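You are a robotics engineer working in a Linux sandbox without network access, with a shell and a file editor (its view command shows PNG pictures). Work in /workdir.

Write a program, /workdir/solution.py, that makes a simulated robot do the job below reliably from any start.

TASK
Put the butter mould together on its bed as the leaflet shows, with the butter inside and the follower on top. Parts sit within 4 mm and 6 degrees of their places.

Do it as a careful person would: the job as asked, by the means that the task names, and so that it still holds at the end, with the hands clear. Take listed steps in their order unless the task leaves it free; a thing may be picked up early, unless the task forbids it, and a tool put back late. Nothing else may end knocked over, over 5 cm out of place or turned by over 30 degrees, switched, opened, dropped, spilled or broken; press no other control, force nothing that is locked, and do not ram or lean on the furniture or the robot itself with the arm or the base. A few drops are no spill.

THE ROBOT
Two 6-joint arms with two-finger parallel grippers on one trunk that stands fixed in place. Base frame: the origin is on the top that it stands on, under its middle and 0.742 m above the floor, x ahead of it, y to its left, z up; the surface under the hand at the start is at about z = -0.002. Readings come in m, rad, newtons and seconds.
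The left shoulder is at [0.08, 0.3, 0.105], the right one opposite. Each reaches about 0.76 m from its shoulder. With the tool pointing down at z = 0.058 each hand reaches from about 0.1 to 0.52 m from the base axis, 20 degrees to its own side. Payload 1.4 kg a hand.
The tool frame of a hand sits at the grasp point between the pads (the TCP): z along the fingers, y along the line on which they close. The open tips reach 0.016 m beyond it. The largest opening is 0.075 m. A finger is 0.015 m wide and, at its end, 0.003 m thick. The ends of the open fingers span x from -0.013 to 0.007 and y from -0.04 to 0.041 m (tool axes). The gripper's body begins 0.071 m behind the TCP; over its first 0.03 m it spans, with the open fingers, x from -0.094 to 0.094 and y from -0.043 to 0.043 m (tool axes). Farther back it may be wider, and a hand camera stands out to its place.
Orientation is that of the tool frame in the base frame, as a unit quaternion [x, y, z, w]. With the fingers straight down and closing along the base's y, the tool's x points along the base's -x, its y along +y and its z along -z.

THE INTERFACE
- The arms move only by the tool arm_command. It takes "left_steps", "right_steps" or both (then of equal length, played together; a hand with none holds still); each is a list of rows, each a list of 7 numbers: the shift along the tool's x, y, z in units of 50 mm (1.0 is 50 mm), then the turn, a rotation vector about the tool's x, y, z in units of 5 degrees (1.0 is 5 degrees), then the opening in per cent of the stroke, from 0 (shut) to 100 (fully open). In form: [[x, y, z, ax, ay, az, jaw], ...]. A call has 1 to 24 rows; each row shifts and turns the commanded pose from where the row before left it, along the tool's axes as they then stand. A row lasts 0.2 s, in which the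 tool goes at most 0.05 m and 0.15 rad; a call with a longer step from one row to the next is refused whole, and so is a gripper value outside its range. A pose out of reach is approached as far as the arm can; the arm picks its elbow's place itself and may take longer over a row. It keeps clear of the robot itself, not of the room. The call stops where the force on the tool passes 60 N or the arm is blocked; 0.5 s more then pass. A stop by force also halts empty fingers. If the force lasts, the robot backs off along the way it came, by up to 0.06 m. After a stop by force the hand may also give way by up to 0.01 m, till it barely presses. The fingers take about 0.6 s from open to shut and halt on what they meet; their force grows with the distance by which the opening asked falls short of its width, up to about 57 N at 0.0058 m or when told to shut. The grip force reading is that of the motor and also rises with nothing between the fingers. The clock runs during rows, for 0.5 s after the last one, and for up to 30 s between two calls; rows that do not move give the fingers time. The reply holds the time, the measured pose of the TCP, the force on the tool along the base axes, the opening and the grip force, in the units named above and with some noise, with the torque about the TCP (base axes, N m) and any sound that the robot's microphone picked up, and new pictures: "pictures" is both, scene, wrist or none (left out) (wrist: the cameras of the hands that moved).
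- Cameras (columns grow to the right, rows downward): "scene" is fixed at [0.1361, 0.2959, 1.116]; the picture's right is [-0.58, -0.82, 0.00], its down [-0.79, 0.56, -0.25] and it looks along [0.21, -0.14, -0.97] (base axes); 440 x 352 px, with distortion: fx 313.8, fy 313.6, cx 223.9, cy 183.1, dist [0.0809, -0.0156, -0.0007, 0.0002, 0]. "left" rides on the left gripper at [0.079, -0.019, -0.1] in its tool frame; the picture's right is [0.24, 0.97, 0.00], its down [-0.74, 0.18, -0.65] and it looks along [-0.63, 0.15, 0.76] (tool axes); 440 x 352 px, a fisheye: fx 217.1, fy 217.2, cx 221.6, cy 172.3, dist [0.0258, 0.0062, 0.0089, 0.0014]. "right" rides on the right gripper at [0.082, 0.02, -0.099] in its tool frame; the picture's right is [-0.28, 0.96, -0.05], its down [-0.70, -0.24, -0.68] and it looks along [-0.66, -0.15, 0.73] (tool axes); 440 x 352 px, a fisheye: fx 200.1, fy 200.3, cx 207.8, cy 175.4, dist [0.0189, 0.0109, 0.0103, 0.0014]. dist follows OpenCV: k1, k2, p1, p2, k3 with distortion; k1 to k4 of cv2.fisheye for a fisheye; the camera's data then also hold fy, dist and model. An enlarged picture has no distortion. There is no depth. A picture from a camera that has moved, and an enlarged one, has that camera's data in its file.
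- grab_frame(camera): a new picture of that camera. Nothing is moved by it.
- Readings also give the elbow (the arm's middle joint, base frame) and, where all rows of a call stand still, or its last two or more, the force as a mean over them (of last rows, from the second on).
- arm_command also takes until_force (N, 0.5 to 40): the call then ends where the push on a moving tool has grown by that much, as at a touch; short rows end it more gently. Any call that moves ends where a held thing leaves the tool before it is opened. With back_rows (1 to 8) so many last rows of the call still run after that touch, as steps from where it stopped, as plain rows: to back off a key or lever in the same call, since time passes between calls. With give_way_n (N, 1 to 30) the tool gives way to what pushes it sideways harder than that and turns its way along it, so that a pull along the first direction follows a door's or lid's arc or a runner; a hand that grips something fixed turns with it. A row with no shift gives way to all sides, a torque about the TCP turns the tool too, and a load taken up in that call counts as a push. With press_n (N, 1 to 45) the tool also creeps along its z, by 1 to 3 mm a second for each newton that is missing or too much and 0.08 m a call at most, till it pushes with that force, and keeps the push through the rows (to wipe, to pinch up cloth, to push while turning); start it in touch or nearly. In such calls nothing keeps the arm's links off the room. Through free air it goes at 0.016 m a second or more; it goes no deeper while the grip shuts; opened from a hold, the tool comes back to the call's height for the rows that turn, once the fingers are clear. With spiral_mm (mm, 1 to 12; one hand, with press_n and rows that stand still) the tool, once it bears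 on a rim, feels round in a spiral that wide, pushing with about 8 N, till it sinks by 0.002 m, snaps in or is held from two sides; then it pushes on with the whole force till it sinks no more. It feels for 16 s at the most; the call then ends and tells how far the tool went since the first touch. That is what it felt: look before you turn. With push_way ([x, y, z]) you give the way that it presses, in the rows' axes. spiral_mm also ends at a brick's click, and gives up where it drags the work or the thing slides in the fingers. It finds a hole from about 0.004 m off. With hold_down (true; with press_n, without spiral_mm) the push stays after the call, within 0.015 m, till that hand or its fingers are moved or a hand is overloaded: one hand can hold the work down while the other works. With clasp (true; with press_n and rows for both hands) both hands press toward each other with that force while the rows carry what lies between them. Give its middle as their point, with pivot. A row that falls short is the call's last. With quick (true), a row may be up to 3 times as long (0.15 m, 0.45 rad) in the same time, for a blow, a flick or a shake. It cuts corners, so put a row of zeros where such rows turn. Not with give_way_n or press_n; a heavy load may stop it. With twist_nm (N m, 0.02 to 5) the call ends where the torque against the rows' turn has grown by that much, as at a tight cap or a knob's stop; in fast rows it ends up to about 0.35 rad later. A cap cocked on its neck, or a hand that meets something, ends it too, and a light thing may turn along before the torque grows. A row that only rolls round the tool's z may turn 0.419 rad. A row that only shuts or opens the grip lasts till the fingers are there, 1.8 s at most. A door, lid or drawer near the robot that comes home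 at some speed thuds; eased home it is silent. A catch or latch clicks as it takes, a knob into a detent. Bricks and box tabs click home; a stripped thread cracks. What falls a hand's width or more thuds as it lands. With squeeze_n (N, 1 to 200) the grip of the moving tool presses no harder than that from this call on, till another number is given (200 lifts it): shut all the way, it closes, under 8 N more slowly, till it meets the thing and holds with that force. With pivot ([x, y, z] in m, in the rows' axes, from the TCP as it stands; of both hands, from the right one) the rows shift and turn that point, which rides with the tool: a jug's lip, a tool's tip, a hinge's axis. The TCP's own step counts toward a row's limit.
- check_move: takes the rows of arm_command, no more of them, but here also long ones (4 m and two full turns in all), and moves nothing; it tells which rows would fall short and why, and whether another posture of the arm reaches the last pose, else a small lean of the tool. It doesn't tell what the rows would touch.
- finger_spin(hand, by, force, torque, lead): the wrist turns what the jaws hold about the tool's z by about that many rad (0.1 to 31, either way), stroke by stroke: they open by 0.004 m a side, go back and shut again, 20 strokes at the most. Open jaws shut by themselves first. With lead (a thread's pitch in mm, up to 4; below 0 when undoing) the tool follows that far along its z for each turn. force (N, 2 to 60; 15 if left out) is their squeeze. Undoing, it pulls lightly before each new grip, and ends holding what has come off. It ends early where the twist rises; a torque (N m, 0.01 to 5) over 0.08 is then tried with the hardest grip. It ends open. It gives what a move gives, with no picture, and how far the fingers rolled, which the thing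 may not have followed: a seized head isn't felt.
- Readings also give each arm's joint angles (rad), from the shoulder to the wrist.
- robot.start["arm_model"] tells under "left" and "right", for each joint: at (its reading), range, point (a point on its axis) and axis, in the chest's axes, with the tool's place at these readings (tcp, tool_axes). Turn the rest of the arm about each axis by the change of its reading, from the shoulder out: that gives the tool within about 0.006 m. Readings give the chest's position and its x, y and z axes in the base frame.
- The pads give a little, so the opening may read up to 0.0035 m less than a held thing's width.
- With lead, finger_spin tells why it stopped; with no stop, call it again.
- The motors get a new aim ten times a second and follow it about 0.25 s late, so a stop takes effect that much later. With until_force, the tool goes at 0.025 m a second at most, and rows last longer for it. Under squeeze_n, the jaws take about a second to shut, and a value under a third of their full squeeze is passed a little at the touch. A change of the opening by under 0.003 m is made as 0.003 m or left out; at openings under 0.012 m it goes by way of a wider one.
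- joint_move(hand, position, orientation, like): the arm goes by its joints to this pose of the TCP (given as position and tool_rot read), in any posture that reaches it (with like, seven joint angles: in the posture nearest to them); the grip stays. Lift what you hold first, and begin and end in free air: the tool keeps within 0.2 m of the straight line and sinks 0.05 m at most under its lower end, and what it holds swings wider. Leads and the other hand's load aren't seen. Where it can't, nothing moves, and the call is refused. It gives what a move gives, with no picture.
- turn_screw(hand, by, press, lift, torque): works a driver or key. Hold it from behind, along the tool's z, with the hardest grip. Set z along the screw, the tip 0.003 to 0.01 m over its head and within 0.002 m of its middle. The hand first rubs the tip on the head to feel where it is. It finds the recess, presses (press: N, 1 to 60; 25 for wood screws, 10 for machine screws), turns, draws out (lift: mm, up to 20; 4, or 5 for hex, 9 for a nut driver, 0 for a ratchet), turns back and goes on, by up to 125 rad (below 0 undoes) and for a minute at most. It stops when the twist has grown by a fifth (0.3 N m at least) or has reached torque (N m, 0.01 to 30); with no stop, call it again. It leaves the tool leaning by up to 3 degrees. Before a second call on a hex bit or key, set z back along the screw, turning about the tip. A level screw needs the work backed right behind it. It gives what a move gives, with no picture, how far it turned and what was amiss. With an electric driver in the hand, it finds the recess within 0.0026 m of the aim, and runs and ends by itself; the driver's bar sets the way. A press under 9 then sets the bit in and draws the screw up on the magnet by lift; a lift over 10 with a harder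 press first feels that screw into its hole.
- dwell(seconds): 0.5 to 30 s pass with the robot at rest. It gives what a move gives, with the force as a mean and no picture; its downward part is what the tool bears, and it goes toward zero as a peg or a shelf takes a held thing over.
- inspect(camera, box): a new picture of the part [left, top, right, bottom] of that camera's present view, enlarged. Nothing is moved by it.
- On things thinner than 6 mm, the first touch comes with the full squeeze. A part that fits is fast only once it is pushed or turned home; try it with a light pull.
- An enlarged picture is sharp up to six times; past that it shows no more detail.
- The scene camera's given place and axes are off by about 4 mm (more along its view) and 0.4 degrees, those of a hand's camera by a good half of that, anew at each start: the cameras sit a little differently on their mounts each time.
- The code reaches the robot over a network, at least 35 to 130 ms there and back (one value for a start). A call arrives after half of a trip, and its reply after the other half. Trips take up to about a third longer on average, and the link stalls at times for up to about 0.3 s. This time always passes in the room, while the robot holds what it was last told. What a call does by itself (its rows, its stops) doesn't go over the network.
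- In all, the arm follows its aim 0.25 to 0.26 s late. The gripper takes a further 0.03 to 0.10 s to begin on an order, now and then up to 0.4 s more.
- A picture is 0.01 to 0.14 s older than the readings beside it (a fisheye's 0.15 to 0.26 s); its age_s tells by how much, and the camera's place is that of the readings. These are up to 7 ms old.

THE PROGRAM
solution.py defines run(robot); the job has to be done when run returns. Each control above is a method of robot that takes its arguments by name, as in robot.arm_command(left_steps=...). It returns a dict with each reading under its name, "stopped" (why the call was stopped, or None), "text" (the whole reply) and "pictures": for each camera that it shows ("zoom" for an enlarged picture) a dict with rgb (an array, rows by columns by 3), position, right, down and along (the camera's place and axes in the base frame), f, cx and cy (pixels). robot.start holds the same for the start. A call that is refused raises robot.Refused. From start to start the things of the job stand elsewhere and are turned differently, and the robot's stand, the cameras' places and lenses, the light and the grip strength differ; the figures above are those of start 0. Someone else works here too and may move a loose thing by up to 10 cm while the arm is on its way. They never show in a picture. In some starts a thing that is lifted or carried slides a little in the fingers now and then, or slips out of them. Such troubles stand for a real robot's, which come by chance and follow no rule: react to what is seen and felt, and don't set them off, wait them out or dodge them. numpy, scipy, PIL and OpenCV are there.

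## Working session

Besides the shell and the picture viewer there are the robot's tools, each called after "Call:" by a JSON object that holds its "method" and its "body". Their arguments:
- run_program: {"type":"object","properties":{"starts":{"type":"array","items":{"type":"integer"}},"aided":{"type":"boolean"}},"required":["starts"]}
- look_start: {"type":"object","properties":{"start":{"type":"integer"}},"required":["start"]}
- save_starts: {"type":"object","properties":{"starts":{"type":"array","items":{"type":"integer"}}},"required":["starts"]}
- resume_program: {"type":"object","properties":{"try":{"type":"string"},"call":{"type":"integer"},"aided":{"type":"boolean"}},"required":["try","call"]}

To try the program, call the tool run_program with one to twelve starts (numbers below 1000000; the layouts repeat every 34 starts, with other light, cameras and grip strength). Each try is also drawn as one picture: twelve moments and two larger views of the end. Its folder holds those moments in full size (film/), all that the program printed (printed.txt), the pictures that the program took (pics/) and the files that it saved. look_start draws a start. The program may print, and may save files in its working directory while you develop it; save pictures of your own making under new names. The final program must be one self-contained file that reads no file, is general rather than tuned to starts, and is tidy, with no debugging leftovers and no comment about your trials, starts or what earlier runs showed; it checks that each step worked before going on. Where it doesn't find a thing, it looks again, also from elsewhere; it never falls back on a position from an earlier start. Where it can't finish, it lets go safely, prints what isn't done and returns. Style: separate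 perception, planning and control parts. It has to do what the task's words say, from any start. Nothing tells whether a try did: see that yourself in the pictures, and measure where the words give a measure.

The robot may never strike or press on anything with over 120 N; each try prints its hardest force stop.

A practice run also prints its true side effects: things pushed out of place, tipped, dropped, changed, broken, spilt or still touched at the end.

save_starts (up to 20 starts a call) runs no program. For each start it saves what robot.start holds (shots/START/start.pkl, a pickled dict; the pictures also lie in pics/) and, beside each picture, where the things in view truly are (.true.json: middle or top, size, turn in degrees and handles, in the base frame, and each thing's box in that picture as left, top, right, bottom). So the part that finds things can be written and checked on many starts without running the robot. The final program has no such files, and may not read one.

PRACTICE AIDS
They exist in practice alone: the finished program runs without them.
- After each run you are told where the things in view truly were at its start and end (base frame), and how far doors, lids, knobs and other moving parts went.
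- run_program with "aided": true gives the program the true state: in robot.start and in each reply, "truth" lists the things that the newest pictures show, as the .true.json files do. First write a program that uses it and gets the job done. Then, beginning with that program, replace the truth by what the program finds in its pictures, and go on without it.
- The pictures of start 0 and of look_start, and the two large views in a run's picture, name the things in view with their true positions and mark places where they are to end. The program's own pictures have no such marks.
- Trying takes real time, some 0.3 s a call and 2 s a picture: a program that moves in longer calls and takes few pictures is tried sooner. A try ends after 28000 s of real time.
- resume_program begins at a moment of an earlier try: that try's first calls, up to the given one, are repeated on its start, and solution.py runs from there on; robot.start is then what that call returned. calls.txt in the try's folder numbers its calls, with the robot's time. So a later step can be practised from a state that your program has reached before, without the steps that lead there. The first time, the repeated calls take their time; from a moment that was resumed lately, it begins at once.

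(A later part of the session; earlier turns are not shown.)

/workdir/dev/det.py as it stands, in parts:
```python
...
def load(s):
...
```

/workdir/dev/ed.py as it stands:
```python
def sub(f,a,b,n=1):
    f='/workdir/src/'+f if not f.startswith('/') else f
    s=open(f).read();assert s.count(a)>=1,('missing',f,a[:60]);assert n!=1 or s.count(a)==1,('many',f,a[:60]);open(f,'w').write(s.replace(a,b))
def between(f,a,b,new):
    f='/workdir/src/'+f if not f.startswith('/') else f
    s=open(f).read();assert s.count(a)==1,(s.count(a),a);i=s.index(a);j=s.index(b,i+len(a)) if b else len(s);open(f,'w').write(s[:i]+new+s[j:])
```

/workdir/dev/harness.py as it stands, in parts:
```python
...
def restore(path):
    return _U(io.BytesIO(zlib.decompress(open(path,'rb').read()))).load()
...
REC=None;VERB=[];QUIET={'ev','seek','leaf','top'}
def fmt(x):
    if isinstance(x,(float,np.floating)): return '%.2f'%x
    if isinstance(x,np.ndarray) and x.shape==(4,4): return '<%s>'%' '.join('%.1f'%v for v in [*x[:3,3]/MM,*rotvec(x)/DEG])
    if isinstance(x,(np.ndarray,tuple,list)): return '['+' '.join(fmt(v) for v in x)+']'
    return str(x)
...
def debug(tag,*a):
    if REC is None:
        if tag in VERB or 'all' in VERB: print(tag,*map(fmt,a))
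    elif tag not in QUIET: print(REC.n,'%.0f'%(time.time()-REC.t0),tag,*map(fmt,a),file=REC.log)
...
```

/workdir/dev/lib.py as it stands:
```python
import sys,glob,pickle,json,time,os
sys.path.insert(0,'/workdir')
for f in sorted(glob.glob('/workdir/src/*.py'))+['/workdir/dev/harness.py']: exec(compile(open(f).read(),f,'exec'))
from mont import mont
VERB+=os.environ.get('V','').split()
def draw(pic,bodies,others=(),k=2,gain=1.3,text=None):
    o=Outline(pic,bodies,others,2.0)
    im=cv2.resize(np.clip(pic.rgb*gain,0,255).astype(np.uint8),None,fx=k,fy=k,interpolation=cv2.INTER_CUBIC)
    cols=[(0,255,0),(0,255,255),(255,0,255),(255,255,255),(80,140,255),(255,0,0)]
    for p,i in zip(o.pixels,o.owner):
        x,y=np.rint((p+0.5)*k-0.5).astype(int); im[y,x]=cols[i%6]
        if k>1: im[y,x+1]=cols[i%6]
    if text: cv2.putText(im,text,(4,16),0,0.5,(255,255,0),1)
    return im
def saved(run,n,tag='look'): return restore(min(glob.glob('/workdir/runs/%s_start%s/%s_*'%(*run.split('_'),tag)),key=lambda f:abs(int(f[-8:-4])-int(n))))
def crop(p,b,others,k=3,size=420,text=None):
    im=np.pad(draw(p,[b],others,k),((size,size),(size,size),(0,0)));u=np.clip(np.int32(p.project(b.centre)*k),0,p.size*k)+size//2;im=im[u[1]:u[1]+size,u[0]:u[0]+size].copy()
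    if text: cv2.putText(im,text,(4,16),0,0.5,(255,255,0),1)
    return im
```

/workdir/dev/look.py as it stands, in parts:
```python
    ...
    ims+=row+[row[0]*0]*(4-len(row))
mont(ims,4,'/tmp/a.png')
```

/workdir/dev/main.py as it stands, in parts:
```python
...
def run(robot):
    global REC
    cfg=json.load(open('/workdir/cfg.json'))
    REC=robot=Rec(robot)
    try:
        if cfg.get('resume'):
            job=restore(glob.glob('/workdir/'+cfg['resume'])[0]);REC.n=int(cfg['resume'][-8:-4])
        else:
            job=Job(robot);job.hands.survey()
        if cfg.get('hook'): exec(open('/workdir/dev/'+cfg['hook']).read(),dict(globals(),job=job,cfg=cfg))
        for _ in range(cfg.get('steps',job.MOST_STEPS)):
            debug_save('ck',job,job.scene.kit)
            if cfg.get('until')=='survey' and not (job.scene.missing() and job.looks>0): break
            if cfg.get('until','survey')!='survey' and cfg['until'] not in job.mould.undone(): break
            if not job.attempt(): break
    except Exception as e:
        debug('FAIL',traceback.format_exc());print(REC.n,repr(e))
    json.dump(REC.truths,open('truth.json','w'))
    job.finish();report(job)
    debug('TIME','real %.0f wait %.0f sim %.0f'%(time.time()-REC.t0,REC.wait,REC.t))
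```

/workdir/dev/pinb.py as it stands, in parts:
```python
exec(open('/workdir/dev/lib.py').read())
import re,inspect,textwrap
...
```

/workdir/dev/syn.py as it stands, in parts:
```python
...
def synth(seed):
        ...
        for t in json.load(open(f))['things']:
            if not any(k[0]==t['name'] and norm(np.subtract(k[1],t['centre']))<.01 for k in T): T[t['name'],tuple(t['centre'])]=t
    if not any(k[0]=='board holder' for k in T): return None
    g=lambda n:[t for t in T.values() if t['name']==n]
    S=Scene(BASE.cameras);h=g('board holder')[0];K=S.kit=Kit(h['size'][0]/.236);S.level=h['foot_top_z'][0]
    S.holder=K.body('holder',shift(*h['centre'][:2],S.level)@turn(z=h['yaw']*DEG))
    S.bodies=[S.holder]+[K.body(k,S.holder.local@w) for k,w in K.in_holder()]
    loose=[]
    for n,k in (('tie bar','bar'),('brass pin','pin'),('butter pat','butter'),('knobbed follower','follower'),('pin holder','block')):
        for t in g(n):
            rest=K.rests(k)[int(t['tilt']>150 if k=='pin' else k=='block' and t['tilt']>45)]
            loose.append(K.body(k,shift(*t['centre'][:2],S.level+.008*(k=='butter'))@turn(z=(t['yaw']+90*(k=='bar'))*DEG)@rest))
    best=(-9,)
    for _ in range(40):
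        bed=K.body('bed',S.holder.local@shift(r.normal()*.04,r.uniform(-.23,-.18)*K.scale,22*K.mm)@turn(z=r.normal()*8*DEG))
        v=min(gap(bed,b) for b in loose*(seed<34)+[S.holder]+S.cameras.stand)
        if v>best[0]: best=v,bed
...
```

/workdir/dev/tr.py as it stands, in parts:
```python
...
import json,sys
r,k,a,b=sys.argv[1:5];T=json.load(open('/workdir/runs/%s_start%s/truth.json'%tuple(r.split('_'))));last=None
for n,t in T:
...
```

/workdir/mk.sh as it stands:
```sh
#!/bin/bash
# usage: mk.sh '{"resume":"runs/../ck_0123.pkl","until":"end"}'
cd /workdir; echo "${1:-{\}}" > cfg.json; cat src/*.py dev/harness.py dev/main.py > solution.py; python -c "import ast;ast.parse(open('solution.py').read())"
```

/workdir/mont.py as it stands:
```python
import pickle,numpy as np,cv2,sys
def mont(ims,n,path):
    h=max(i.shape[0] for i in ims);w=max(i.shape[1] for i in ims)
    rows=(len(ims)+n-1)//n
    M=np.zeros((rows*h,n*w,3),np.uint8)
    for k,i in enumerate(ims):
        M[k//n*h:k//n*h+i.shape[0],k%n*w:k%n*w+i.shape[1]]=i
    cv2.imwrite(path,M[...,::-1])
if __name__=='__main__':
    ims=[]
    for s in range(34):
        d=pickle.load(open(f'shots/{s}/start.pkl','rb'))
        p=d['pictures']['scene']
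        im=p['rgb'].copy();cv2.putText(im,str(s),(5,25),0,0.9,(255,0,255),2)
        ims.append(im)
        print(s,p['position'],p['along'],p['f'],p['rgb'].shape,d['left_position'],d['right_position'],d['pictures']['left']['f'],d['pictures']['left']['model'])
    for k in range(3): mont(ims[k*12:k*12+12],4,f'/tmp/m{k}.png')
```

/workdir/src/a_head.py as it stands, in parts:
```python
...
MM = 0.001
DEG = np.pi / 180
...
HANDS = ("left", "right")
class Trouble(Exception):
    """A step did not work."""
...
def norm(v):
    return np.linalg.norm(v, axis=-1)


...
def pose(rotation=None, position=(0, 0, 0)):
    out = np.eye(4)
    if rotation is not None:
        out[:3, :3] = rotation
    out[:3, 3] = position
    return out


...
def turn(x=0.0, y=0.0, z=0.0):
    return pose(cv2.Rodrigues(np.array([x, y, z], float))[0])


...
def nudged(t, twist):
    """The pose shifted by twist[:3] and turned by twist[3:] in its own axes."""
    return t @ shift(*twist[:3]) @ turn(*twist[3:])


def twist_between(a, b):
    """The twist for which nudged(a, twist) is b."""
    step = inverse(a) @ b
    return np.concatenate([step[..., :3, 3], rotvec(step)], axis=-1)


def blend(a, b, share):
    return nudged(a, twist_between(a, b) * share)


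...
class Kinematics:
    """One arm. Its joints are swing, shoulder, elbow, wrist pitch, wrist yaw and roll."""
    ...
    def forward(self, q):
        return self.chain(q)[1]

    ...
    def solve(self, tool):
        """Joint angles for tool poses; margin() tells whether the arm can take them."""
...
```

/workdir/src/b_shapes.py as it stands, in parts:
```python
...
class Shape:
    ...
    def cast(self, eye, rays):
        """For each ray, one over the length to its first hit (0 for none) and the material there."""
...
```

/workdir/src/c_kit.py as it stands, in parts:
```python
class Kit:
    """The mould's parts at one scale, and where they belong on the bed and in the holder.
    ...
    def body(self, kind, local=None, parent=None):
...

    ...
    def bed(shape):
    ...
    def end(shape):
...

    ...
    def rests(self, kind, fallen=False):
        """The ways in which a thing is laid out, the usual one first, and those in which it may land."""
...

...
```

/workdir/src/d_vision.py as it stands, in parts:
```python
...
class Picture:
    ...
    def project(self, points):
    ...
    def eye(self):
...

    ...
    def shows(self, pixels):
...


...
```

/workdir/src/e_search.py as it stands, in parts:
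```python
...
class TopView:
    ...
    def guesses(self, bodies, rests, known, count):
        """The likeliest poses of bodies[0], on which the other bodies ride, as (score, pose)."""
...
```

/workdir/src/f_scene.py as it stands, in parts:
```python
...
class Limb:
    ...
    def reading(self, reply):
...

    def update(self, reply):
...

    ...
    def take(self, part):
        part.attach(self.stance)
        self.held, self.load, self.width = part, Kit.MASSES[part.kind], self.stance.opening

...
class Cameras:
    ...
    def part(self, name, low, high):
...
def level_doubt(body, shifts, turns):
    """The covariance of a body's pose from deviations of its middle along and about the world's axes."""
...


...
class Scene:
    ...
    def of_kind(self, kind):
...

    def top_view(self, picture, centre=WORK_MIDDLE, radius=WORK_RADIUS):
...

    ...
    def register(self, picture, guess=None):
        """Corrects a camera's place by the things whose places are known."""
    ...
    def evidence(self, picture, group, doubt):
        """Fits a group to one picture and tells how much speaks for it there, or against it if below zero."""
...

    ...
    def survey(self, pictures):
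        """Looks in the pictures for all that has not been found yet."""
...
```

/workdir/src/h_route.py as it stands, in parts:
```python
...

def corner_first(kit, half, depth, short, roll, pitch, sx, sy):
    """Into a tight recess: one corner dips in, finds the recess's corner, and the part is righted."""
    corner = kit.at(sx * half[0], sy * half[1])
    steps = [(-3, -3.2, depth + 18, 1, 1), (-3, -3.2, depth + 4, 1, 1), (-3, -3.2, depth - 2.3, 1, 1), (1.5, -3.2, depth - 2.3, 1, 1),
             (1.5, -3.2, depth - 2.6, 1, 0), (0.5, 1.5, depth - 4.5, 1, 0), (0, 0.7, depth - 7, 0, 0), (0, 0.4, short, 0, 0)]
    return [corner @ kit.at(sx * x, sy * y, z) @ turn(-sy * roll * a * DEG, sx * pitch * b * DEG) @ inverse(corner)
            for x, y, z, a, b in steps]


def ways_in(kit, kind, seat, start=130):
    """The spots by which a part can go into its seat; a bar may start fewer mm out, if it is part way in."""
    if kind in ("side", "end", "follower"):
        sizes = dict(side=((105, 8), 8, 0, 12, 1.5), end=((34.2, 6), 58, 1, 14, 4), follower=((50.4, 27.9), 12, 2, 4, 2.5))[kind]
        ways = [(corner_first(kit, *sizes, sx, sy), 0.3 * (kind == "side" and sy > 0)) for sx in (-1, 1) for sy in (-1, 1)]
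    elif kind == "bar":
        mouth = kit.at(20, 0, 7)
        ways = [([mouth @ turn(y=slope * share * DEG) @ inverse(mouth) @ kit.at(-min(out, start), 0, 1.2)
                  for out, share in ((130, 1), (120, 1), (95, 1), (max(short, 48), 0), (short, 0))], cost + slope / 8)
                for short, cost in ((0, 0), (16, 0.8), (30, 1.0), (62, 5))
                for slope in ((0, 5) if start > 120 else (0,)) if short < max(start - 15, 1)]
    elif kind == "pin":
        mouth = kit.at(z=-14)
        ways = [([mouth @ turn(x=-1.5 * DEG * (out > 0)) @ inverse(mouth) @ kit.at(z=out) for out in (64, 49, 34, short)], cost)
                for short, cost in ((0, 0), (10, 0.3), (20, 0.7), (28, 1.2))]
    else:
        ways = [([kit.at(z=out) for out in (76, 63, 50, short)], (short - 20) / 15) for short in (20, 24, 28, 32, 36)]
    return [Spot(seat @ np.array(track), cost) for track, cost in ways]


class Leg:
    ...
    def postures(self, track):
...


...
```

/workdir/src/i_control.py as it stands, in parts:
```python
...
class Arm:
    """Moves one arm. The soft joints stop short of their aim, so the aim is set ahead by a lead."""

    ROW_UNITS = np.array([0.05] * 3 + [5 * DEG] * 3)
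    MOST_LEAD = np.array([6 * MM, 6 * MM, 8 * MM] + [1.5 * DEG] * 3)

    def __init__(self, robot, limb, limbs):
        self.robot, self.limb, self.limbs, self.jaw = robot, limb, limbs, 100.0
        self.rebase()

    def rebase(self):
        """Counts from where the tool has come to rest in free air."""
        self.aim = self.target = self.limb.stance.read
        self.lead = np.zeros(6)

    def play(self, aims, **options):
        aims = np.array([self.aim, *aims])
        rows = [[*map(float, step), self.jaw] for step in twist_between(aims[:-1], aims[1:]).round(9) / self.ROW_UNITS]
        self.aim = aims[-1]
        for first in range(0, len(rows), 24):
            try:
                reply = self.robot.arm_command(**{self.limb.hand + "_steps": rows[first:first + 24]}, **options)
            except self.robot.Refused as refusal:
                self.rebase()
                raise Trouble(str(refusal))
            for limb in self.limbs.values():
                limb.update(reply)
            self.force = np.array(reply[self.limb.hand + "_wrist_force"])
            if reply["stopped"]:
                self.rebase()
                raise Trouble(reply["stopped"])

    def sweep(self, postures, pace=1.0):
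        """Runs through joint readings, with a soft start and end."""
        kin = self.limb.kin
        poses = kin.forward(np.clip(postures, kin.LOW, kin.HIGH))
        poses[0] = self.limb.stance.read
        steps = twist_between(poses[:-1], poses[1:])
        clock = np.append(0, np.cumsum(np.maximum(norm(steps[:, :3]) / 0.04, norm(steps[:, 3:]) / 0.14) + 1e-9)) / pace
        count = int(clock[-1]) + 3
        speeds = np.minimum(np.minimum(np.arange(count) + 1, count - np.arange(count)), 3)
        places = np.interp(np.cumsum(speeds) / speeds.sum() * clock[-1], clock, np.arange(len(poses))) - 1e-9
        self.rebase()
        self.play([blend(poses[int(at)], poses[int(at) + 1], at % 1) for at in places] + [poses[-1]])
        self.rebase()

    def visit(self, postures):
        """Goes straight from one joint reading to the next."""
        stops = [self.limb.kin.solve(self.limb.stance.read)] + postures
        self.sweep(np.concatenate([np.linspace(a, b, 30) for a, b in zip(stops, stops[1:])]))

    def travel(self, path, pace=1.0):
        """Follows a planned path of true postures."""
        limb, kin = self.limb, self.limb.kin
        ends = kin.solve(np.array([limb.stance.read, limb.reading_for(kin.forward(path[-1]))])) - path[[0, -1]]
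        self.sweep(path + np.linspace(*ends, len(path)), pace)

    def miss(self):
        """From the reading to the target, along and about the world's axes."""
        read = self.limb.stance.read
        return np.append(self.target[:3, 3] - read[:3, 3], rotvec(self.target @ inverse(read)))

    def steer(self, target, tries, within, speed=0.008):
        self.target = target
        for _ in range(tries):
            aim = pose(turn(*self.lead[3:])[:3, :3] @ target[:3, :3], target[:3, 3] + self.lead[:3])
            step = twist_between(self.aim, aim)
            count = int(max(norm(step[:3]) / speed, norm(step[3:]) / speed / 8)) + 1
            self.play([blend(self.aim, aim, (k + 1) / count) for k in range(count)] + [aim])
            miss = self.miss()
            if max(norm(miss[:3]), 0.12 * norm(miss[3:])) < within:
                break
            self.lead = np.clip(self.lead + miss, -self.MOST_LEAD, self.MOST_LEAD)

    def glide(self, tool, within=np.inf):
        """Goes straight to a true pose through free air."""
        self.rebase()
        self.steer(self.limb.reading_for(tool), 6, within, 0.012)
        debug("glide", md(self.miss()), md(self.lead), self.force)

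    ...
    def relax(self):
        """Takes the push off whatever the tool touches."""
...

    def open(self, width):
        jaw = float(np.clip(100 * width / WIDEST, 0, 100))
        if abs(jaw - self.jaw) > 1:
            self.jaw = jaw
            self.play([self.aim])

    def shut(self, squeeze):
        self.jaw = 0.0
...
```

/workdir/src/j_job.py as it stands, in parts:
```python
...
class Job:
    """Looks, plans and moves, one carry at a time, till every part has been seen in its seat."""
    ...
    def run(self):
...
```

```bash
cd /workdir && export OMP_NUM_THREADS=1 OPENBLAS_NUM_THREADS=1; cat > dev/pins.py <<'E'
# pins.py run... : crops round pins that a survey did not find
exec(open('/workdir/dev/lib.py').read())
ims=[]
for r in sys.argv[1:]:
    d='runs/%s_start%s/'%tuple(r.split('_'));T=json.load(open(d+'truth.json'))
    fs=sorted(glob.glob(d+'survey_*'))[:5]
    S,P=restore(fs[-1]);n=int(fs[-1][-8:-4])
    tp={}
    for m,t in T:
        if m<=n and t:
            ps=[x for x in t if x['name']=='brass pin']
            if len(ps)==2: tp=ps
    for x in tp:
        c=np.array(x['centre'])
        if any(norm(p.centre-c)<0.03 for p in S.of_kind('pin')): continue
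        b=S.of_kind('bar')[0];tb=min([np.array(y['centre']) for y in T[0][1] if y['name']=='tie bar'],key=lambda y:norm(y-b.centre));c=c+b.centre-tb
        row=[]
        for f in fs[1:]:
            S,P=restore(f)
            for p in P:
                u=p.project(c)
                if p.shows(u) and cast(p.robot,p.eye,(c-p.eye)[None])[0][0]<1:
                    im=cv2.resize(cv2.getRectSubPix(p.rgb,(150,150),tuple(map(float,u))),(200,200));cv2.putText(im,'%s %s %d'%(r[4:],f[-8:-4],P.index(p)),(2,12),0,0.45,(255,255,0),1);row.append((norm(c-p.eye),im))
        row=[im for _,im in sorted(row,key=lambda a:a[0])][:6];ims+=row+[np.zeros((200,200,3),np.uint8)]*(6-len(row))
        print(r,x['centre'],x['yaw'],x['tilt'])
cv2.imwrite('/tmp/a.png',np.vstack([np.hstack(ims[i:i+6]) for i in range(0,len(ims),6)])[...,::-1])
E
python dev/pins.py 018_341 018_342 018_344 018_346 018_347 018_348
```

```text
018_341 [0.488, 0.248, 0.004] 151.0 82
018_342 [0.255, 0.202, 0.004] 169.0 82
018_344 [0.133, 0.168, 0.004] 149.0 82
018_346 [0.113, 0.121, 0.006] 57.0 82
018_347 [0.511, -0.213, 0.002] -176.0 82
018_348 [0.183, -0.006, 0.001] 60.0 82
```

View /tmp/a.png

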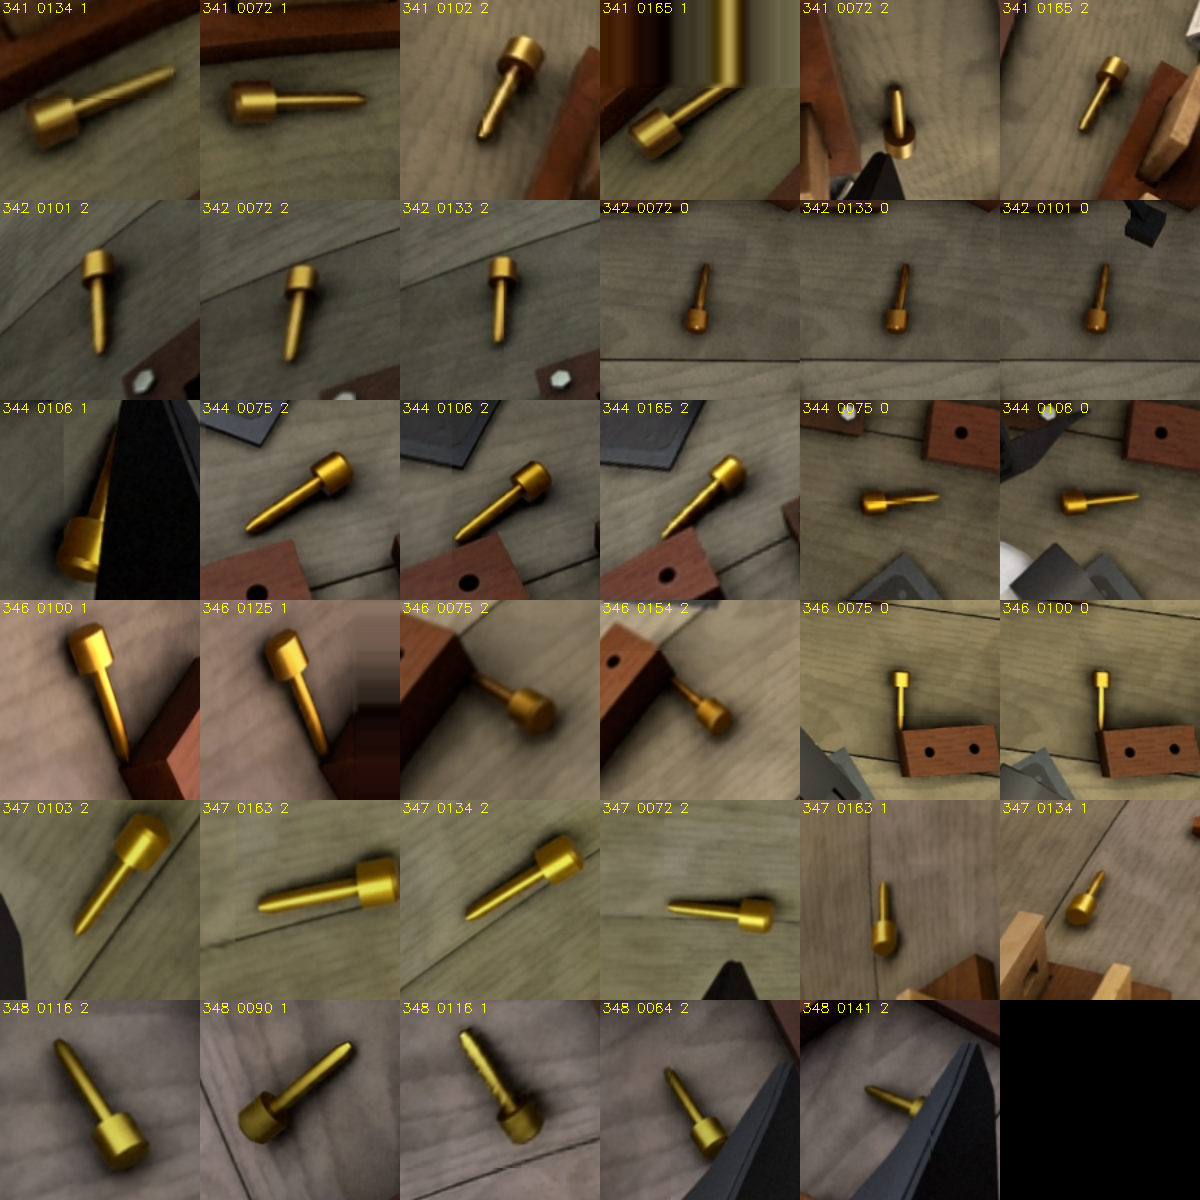

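```bash
cd /workdir && export OMP_NUM_THREADS=1 OPENBLAS_NUM_THREADS=1; cat > /tmp/t.py <<'E'
exec(open('/workdir/dev/lib.py').read())
ims=[]
for r,n in (('018_347',103),('018_342',101),('018_344',106),('018_348',116)):
    S,P=saved(r,n,'survey');[S.register(p) for p in P]
    V=[S.top_view(p,S.bed.centre,0.55) for p in P];b=S.kit.body('pin')
    G=sorted([(*g,v.picture) for v in V for g in v.guesses([b],S.kit.rests('pin'),S.bodies,8)],key=lambda g:-g[0])
    print(r,[('%.2f'%g[0],fmt(g[1][:2,3]*1000)) for g in G[:6]])
    b.local=G[0][1]
    for p in [G[0][2]]+[p for p in P if p is not G[0][2]]:
        VERB[:]=['ev'];w=b.local;S.evidence(p,[b],level_doubt(b,(5,5,4),(8,8,7)));VERB[:]=[]
        ims.append(crop(p,b,S.bodies,3,360))
mont(ims,6,'/tmp/a.png')
E
python /tmp/t.py
```

```text
018_347 [('0.53', '[795.17 -398.70]'), ('0.52', '[795.17 -398.70]'), ('0.51', '[795.17 -400.14]'), ('0.51', '[795.17 -401.39]'), ('0.51', '[795.17 -401.39]'), ('0.50', '[785.18 -394.10]')]
ev 0.21 54 -0.34 1.00
ev 0.00 0 0.00 0.00
ev 0.23 20 -0.59 0.25
018_342 [('0.67', '[279.71 214.87]'), ('0.67', '[278.26 208.11]'), ('0.63', '[267.07 233.41]'), ('0.63', '[267.07 230.91]'), ('0.60', '[278.46 213.18]'), ('0.59', '[266.55 233.61]')]
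ev 0.11 61 0.48 1.00
ev 0.08 63 0.07 1.00
ev 0.00 0 0.00 0.00
018_344 [('0.53', '[203.12 88.06]'), ('0.53', '[203.12 88.06]'), ('0.52', '[202.62 87.92]'), ('0.49', '[875.55 -72.71]'), ('0.49', '[650.58 -202.57]'), ('0.49', '[876.80 -71.46]')]
ev 0.45 130 0.46 1.00
ev 0.33 43 0.47 1.00
ev 0.13 74 0.15 1.00
018_348 [('0.50', '[692.02 -301.00]'), ('0.49', '[203.26 -11.82]'), ('0.49', '[693.27 -299.75]'), ('0.49', '[204.05 -15.88]'), ('0.48', '[-49.60 675.31]'), ('0.48', '[688.41 -301.08]')]
ev 0.25 58 0.26 0.97
ev 0.24 22 0.34 0.92
ev 0.07 41 0.09 1.00
```

View /tmp/a.png

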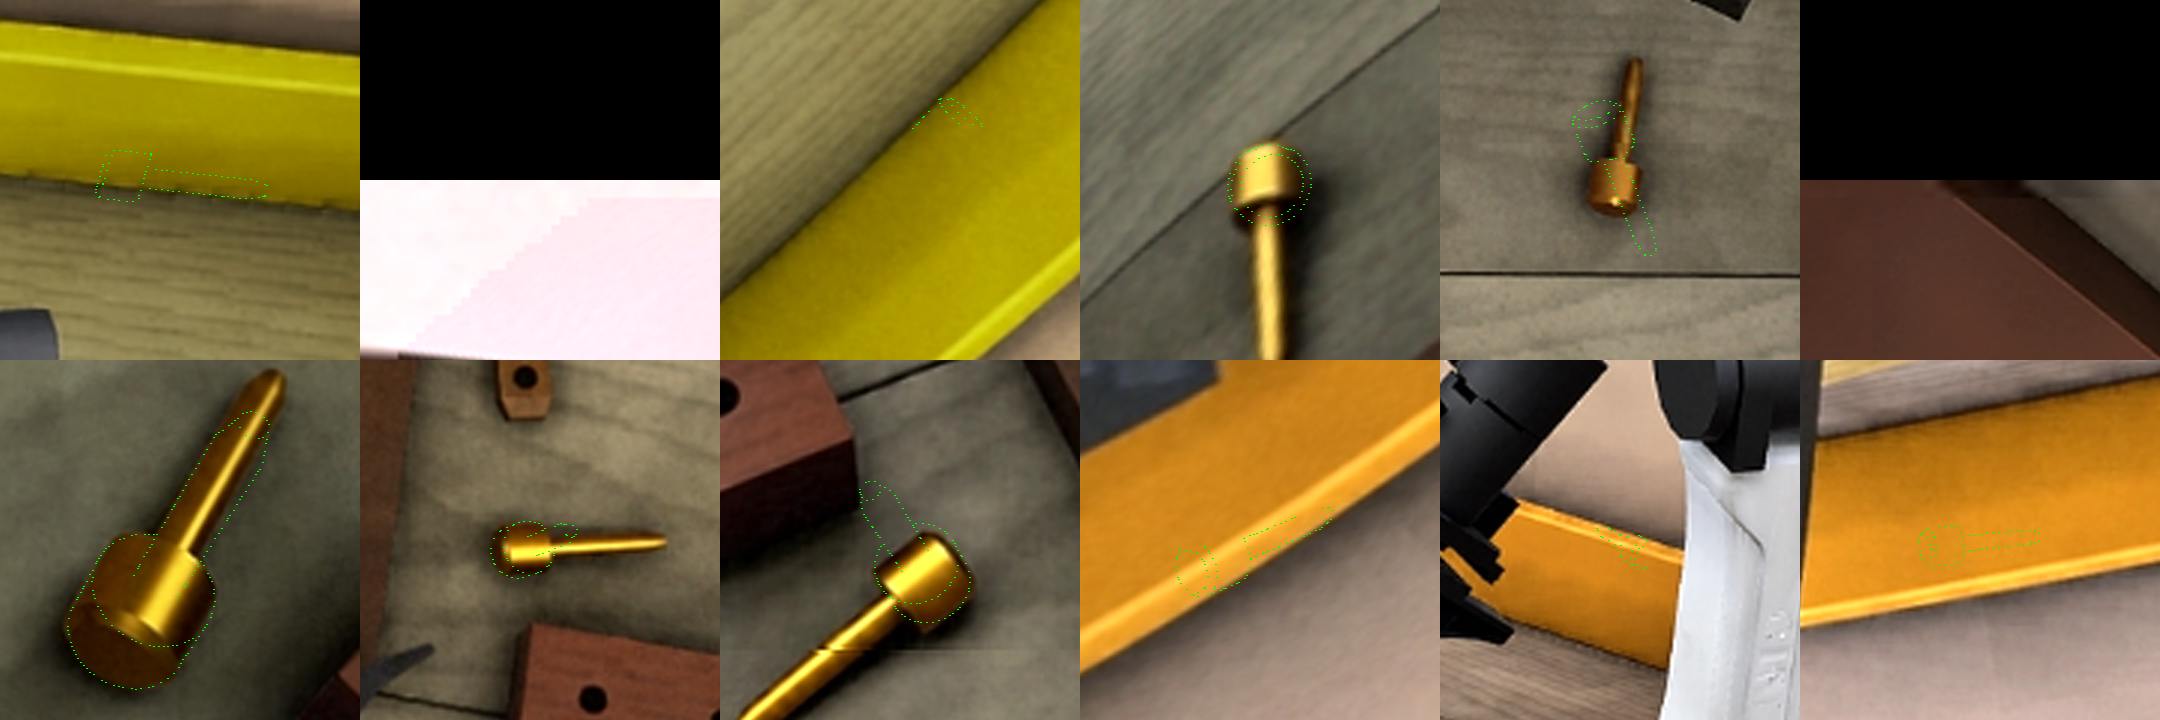

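```bash
cd /workdir && ls runs/018_start341/ck_* | tr '\n' ' '; cat > dev/h_sag.py <<'E'
import numpy as np
H=job.hands;rb=REC.r;data=[]
H_cmd={h:l.stance.read.copy() for h,l in H.limbs.items()}
orig=rb.arm_command
def patched(**k):
    r=orig(**k)
    for h in HANDS:
        rows=k.get(h+'_steps')
        if rows:
            for row in rows: H_cmd[h]=nudged(H_cmd[h],np.array(row[:6])*Arm.ROW_UNITS)
            data.append((h,H_cmd[h].copy(),H.limbs[h].reading(r),H.limbs[h].load,r['stopped'],r['text'],len(rows)))
            if r['stopped']: H_cmd[h]=H.limbs[h].reading(r)
            pickle.dump(data,open('sag.pkl','wb'))
    return r
rb.arm_command=patched
if not cfg.get('resume'): H.survey()
job.looks=0
E
python - <<'E'
exec(open('/workdir/dev/ed.py').read())
sub('/workdir/dev/main.py','job=Job(robot);job.hands.survey()','job=Job(robot)\n            if not cfg.get("nosurvey"): job.hands.survey()')
sub('h_route.py','''    steps = [(-3, -3.2, depth + 18, 1, 1), (-3, -3.2, depth + 4, 1, 1), (-3, -3.2, depth - 2.3, 1, 1), (1.5, -3.2, depth - 2.3, 1, 1),
             (1.5, -3.2, depth - 2.6, 1, 0), (0.5, 1.5, depth - 4.5, 1, 0), (0, 0.7, depth - 7, 0, 0), (0, 0.4, short, 0, 0)]
''','''    steps = [(-3, -3.2, depth + 18, 1, 1), (-3, -3.2, depth + 4, 1, 1), (-3, -3.2, depth - 2.3, 1, 1), (2, -3.2, depth - 2.3, 1, 1),
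             (2, -2, depth - 2.3, 1, 0), (0.5, press, depth - 2.6, 1, 0), (0, press, depth - 5.5, 0.8, 0),
             (0, press / 2, depth - 7, 0, 0), (0, 0.4, short, 0, 0)]
''')
sub('h_route.py','def corner_first(kit, half, depth, short, roll, pitch, sx, sy):','def corner_first(kit, half, depth, short, press, roll, pitch, sx, sy):')
sub('h_route.py','sizes = dict(side=((105, 8), 8, 0, 12, 1.5), end=((34.2, 6), 58, 1, 14, 4), follower=((50.4, 27.9), 12, 2, 4, 2.5))[kind]','sizes = dict(side=((105, 8), 8, 0, 3, 14, 1.5), end=((34.2, 6), 58, 1, 2, 14, 4), follower=((50.4, 27.9), 12, 2, 1.5, 4, 2.5))[kind]')
E
./mk.sh '{"hook":"h_sag.py","nosurvey":1,"until":"side"}'
```

```text
runs/018_start341/ck_0043.pkl runs/018_start341/ck_0072.pkl runs/018_start341/ck_0102.pkl runs/018_start341/ck_0134.pkl runs/018_start341/ck_0165.pkl runs/018_start341/ck_0283.pkl runs/018_start341/ck_0357.pkl runs/018_start341/ck_0368.pkl runs/018_start341/ck_0400.pkl runs/018_start341/ck_0470.pkl runs/018_start341/ck_0477.pkl runs/018_start341/ck_0548.pkl runs/018_start341/ck_0555.pkl runs/018_start341/ck_0613.pkl runs/018_start341/ck_0683.pkl 
```

Call:
{"method": "run_program", "body": {"starts": [341,344], "aided": true}}

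```text
start 341: the program ran to its end; ended at 250 s after 259 calls; force stops 0; side effects: none; picture: runs/019_start341/film.png
truly, at the start (base frame, m): long mould side middle [0.572, 0.14, 0.036], turned -109.0 degrees; short mould end middle [0.529, 0.216, 0.032], turned 71.0 degrees; tie bar middle [0.146, 0.189, 0.009], turned 151.0 degrees; brass pin middle [0.488, 0.248, 0.004], turned 151.0 degrees; long mould side middle [0.622, 0.122, 0.036], turned -109.0 degrees; short mould end middle [0.491, 0.106, 0.032], turned 71.0 degrees; tie bar middle [0.396, -0.023, 0.009], turned 98.0 degrees; brass pin middle [0.286, -0.21, 0.004], turned 149.0 degrees; butter pat middle [0.481, 0.501, 0.029], turned -140.0 degrees; knobbed follower middle [0.294, 0.483, 0.024], turned 180.0 degrees; buttermilk jug middle [0.593, -0.369, 0.101], turned 83.0 degrees; marble slab middle [0.443, 0.465, 0.001], turned -118.0 degrees; board holder middle [0.566, 0.142, 0.006], turned -109.0 degrees; pin holder middle [0.216, 0.037, 0.013], turned -49.0 degrees; butter mould leaflet middle [0.709, 0.499, 0.127], turned -108.0 degrees
truly, at the end (base frame, m): long mould side middle [0.285, 0.217, 0.046], turned -99.0 degrees; short mould end middle [0.527, 0.215, 0.032], turned 71.0 degrees; tie bar middle [0.146, 0.189, 0.009], turned 151.0 degrees; brass pin middle [0.488, 0.248, 0.004], turned 151.0 degrees; long mould side middle [0.362, 0.203, 0.046], turned 81.0 degrees; short mould end middle [0.489, 0.105, 0.032], turned 71.0 degrees; tie bar middle [0.396, -0.023, 0.009], turned 98.0 degrees; brass pin middle [0.286, -0.21, 0.004], turned 149.0 degrees; butter pat middle [0.481, 0.501, 0.029], turned -140.0 degrees; knobbed follower middle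 [0.294, 0.483, 0.024], turned 180.0 degrees; board holder middle [0.564, 0.141, 0.006], turned -109.0 degrees; pin holder middle [0.216, 0.037, 0.013], turned -49.0 degrees; marble slab middle [0.443, 0.465, 0.001], turned -118.0 degrees
Not in place: end, bar, pin, butter, follower.

start 344: the program ran to its end; ended at 256 s after 252 calls; force stops 0; side effects: none; picture: runs/019_start344/film.png
truly, at the start (base frame, m): long mould side middle [0.474, 0.049, 0.034], turned -144.0 degrees; short mould end middle [0.482, 0.13, 0.03], turned 36.0 degrees; tie bar middle [0.284, 0.015, 0.009], turned 55.0 degrees; brass pin middle [0.184, 0.068, 0.004], turned 147.0 degrees; long mould side middle [0.503, 0.01, 0.034], turned -144.0 degrees; short mould end middle [0.394, 0.066, 0.03], turned 36.0 degrees; tie bar middle [0.295, -0.157, 0.009], turned -130.0 degrees; brass pin middle [0.133, 0.168, 0.004], turned 149.0 degrees; butter pat middle [0.35, 0.378, 0.019], turned -166.0 degrees; knobbed follower middle [0.502, 0.45, 0.023], turned -154.0 degrees; marble slab middle [0.563, 0.333, 0.001], turned -79.0 degrees; board holder middle [0.471, 0.054, 0.006], turned -144.0 degrees; buttermilk jug middle [0.192, -0.477, 0.102], turned 106.0 degrees; pin holder middle [0.128, 0.09, 0.013], turned -138.0 degrees
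truly, at the end (base frame, m): long mould side middle [0.31, 0.223, 0.043], turned -138.0 degrees; short mould end middle [0.482, 0.13, 0.03], turned 36.0 degrees; tie bar middle [0.284, 0.015, 0.009], turned 55.0 degrees; brass pin middle [0.192, 0.062, 0.004], turned -164.0 degrees; long mould side middle [0.359, 0.169, 0.043], turned 42.0 degrees; short mould end middle [0.394, 0.066, 0.03], turned 36.0 degrees; tie bar middle [0.295, -0.157, 0.009], turned -130.0 degrees; brass pin middle [0.133, 0.168, 0.004], turned 149.0 degrees; butter pat middle [0.35, 0.378, 0.019], turned -166.0 degrees; knobbed follower middle [0.502, 0.45, 0.023], turned -154.0 degrees; board holder middle [0.47, 0.054, 0.006], turned -144.0 degrees; pin holder middle [0.128, 0.09, 0.013], turned -138.0 degrees; marble slab middle [0.563, 0.333, 0.001], turned -79.0 degrees
Not in place: end, bar, pin, butter, follower.
```

```bash
cd /workdir && export OMP_NUM_THREADS=1 OPENBLAS_NUM_THREADS=1; grep -E "placed|wiggle" runs/019_*/log.txt | cut -c6-120; cat > /tmp/t.py <<'E'
exec(open('/workdir/dev/lib.py').read())
for r in ('341','344'):
    D=pickle.load(open('runs/019_start%s/sag.pkl'%r,'rb'))
    for i,(h,C,R,load,st,text,n) in enumerate(D):
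        k=Kinematics(h)
        if n>7 and (i+1==len(D) or n<24): print(r,i,h[0],load,n,'r %.2f'%norm(R[:2,3]-k.foot[:2]),fmt((C[:3,3]-R[:3,3])*1000),fmt((k.solve(C)-k.solve(R))/DEG))
print(D[-1][5][:900])
E
python /tmp/t.py
```

```text
019_start341/log.txt:115 177 placed side True [-1.01 0.36 1.93] 0.35
019_start341/log.txt:179 277 placed side True [0.66 1.20 1.10] 0.40
019_start341/log.txt:251 365 placed side True [-0.25 -0.91 0.56] 0.17
019_start344/log.txt:107 156 placed side True [0.50 0.28 0.03] 0.78
019_start344/log.txt:172 240 placed side True [0.16 0.01 0.07] 0.14
019_start344/log.txt:244 334 placed side True [0.05 -0.20 0.20] 0.36
341 0 r 0.0 18 r 0.30 [-1.33 0.78 3.84] [0.12 -0.15 -0.38 -0.15 -0.33 0.60]
341 3 l 0.0 19 r 0.31 [-0.70 -0.89 0.53] [-0.08 0.15 -0.10 0.07 0.44 0.30]
341 4 l 0.0 15 r 0.26 [-1.98 -0.20 0.62] [0.42 -0.34 0.20 0.40 0.10 0.16]
341 5 r 0.0 21 r 0.59 [0.09 -1.76 -5.23] [-0.22 0.66 -0.32 0.51 -0.30 -0.32]
341 19 r 0.14 17 r 0.49 [4.24 8.79 13.30] [0.08 -0.68 0.05 -2.96 0.30 -0.18]
341 55 r 0.0 17 r 0.62 [0.63 -2.41 -6.23] [-0.15 0.33 0.41 -0.15 0.35 0.01]
341 69 l 0.0 15 r 0.27 [1.08 -0.86 1.75] [-0.02 0.26 -0.52 0.26 0.30 0.21]
341 71 r 0.14 14 r 0.27 [-0.43 2.91 4.50] [-0.25 -0.24 -0.02 -0.15 -1.70 -0.19]
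341 88 r 0.0 14 r 0.38 [-0.64 -1.19 -1.86] [-0.22 0.27 0.12 0.53 -0.29 -0.27]
341 90 l 0.0 18 r 0.32 [0.60 0.22 -0.90] [-0.04 0.20 -0.05 0.04 -0.20 0.39]
344 0 r 0.0 18 r 0.30 [-1.33 0.78 3.84] [0.26 -0.28 -0.30 -0.33 -0.01 0.58]
344 3 l 0.0 19 r 0.30 [1.06 -1.09 0.33] [-0.09 0.37 -0.33 -0.15 0.22 0.58]
344 20 l 0.14 16 r 0.25 [3.77 0.06 3.78] [0.30 -0.36 -0.20 -0.56 -0.40 0.66]
344 48 l 0.0 13 r 0.22 [-0.61 -0.35 -0.92] [0.12 0.15 0.19 -0.02 0.37 -0.25]
344 83 r 0.0 15 r 0.36 [0.99 0.91 -0.89] [-0.17 0.42 -0.30 0.11 -0.35 -0.10]
344 86 l 0.0 12 r 0.36 [0.03 0.25 -3.14] [0.14 0.53 -0.00 0.06 0.27 0.07]
344 96 l 0.14 16 r 0.31 [4.00 -1.96 1.07] [0.05 0.28 -0.36 -0.63 0.33 -0.17]
time: 255.9
left_position: [0.352, 0.165, 0.1119]
left_tool_rot: [-0.352, 0.934, 0.03, 0.059]
left_wrist_force: [0.7, 0.2, -0.4]
left_torque: [-0.03, -0.01, -0.03]
left_grip_width: 0.0253
left_finger_force: 0.1
left_joint angles: [0.377, 0.222, 0.0, 1.614, 1.26, 1.695, 1.094]
left_elbow: [0.132, 0.2709, 0.3632]
right_position: [0.3124, -0.0429, 0.2455]
right_tool_rot: [0.816, -0.508, -0.08, -0.264]
right_wrist_force: [0.4, -0.6, 0.0]
right_torque: [-0.01, 0.03, 0.02]
right_grip_width: 0.075
right_finger_force: 0.1
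right_joint angles: [0.78, 0.026, 0.0, 1.375, 1.244, 1.3, -1.18]
right_elbow: [0.0788, -0.2811, 0.369]
right joints allow a turn about the tool's z of: [3.491, -0.873]
chest position: [0.0, 0.0001, 0.1049]
chest axes: [[1.0, 0.0, 0.0], [0.0, 1.0, 0.0], [0.0, 0.0, 1.0]]
```

```bash
cd /workdir && python - <<'E'
exec(open('/workdir/dev/ed.py').read())
between('i_control.py','    ROW_UNITS =','    def visit(','''    ROW_UNITS = np.array([0.05] * 3 + [5 * DEG] * 3)
    MOST_LEAD = np.array([6 * MM, 6 * MM, 8 * MM] + [1.5 * DEG] * 3)
    STIFFNESS = np.array([80, 80, 80, 10, 10, 10])      # N m for a radian, of each joint
    FRICTION = 0.6 * DEG                                # how far short of its aim a free joint may stop

    def __init__(self, robot, limb, limbs):
        self.robot, self.limb, self.limbs = robot, limb, limbs
        self.aim, self.jaw = limb.stance.read, 100.0
        self.rebase()

    def braced(self, q):
        """The aims with which the joints bear the held part in these postures."""
        if not self.limb.held:
            return q
        heights = self.limb.kin.forward(q[..., None, :] + 1e-4 * np.eye(7, 6))[..., 2, :] @ self.limb.held.local[:, 3]
        return q + 9.81 * self.limb.load * (heights[..., :6] - heights[..., 6:]) / 1e-4 / self.STIFFNESS

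    def rebase(self):
        """Counts from where the tool has come to rest."""
        kin, self.target, self.lead = self.limb.kin, self.limb.stance.read, np.zeros(6)
        self.slack = np.clip(kin.solve(self.aim) - self.braced(kin.solve(self.target)), -self.FRICTION, self.FRICTION)

    def play(self, aims, **options):
        for first in range(0, len(aims), 24):
            some = np.array([self.aim, *aims[first:first + 24]])
            rows = [[*map(float, step), self.jaw] for step in twist_between(some[:-1], some[1:]).round(9) / self.ROW_UNITS]
            try:
                reply = self.robot.arm_command(**{self.limb.hand + "_steps": rows}, **options)
            except self.robot.Refused as refusal:
                self.rebase()
                raise Trouble(str(refusal))
            for limb in self.limbs.values():
                limb.update(reply)
            self.aim = self.limb.reading(reply) if reply["stopped"] else some[-1]
            debug("aim", self.limb.hand, len(rows), (self.limb.kin.solve(self.aim) - self.braced(self.limb.kin.solve(self.limb.reading(reply)))) / DEG)
            if reply["stopped"]:
                self.rebase()
                raise Trouble(reply["stopped"])

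    def sweep(self, postures, pace=1.0):
        """Runs through joint readings, with a soft start and end."""
        kin = self.limb.kin
        poses = kin.forward(np.clip(self.braced(postures), kin.LOW, kin.HIGH))
        poses[0] = self.aim
        steps = twist_between(poses[:-1], poses[1:])
        clock = np.append(0, np.cumsum(np.maximum(norm(steps[:, :3]) / 0.04, norm(steps[:, 3:]) / 0.14) + 1e-9)) / pace
        count = int(clock[-1]) + 3
        speeds = np.minimum(np.minimum(np.arange(count) + 1, count - np.arange(count)), 3)
        places = np.interp(np.cumsum(speeds) / speeds.sum() * clock[-1], clock, np.arange(len(poses))) - 1e-9
        self.play([blend(poses[int(at)], poses[int(at) + 1], at % 1) for at in places] + [poses[-1]])
        self.rebase()

''')
sub('i_control.py','''        self.target = target
        for _ in range(tries):
            aim = pose(turn(*self.lead[3:])[:3, :3] @ target[:3, :3], target[:3, 3] + self.lead[:3])
''','''        self.target = target
        plain = self.limb.kin.forward(self.braced(self.limb.kin.solve(target)) + self.slack)
        for _ in range(tries):
            aim = pose(turn(*self.lead[3:])[:3, :3] @ plain[:3, :3], plain[:3, 3] + self.lead[:3])
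''')
sub('i_control.py',', self.force)',', REC.last[self.limb.hand + "_wrist_force"])',3)
sub('i_control.py','''            self.jaw = jaw
            self.play([self.aim])
''','''            self.jaw = jaw
            self.rebase()
            self.relax()
''')
sub('f_scene.py','part, Kit.MASSES[part.kind], self.stance.opening','part, Kit.MASSES[part.kind] * (part.shape.mm / MM) ** 3, self.stance.opening')
E
grep -n "stop" runs/*/log.txt | grep STOPPED | cut -d' ' -f4- | sort | uniq -c
```

```text
      1 stopped in row 1 (right hand): the held thing left the tool; the commanded pose is now the measured one
      1 stopped in row 13 (right hand): the held thing left the tool; the commanded pose is now the measured one
      1 stopped in row 4 (left hand): the held thing left the tool; the commanded pose is now the measured one
```

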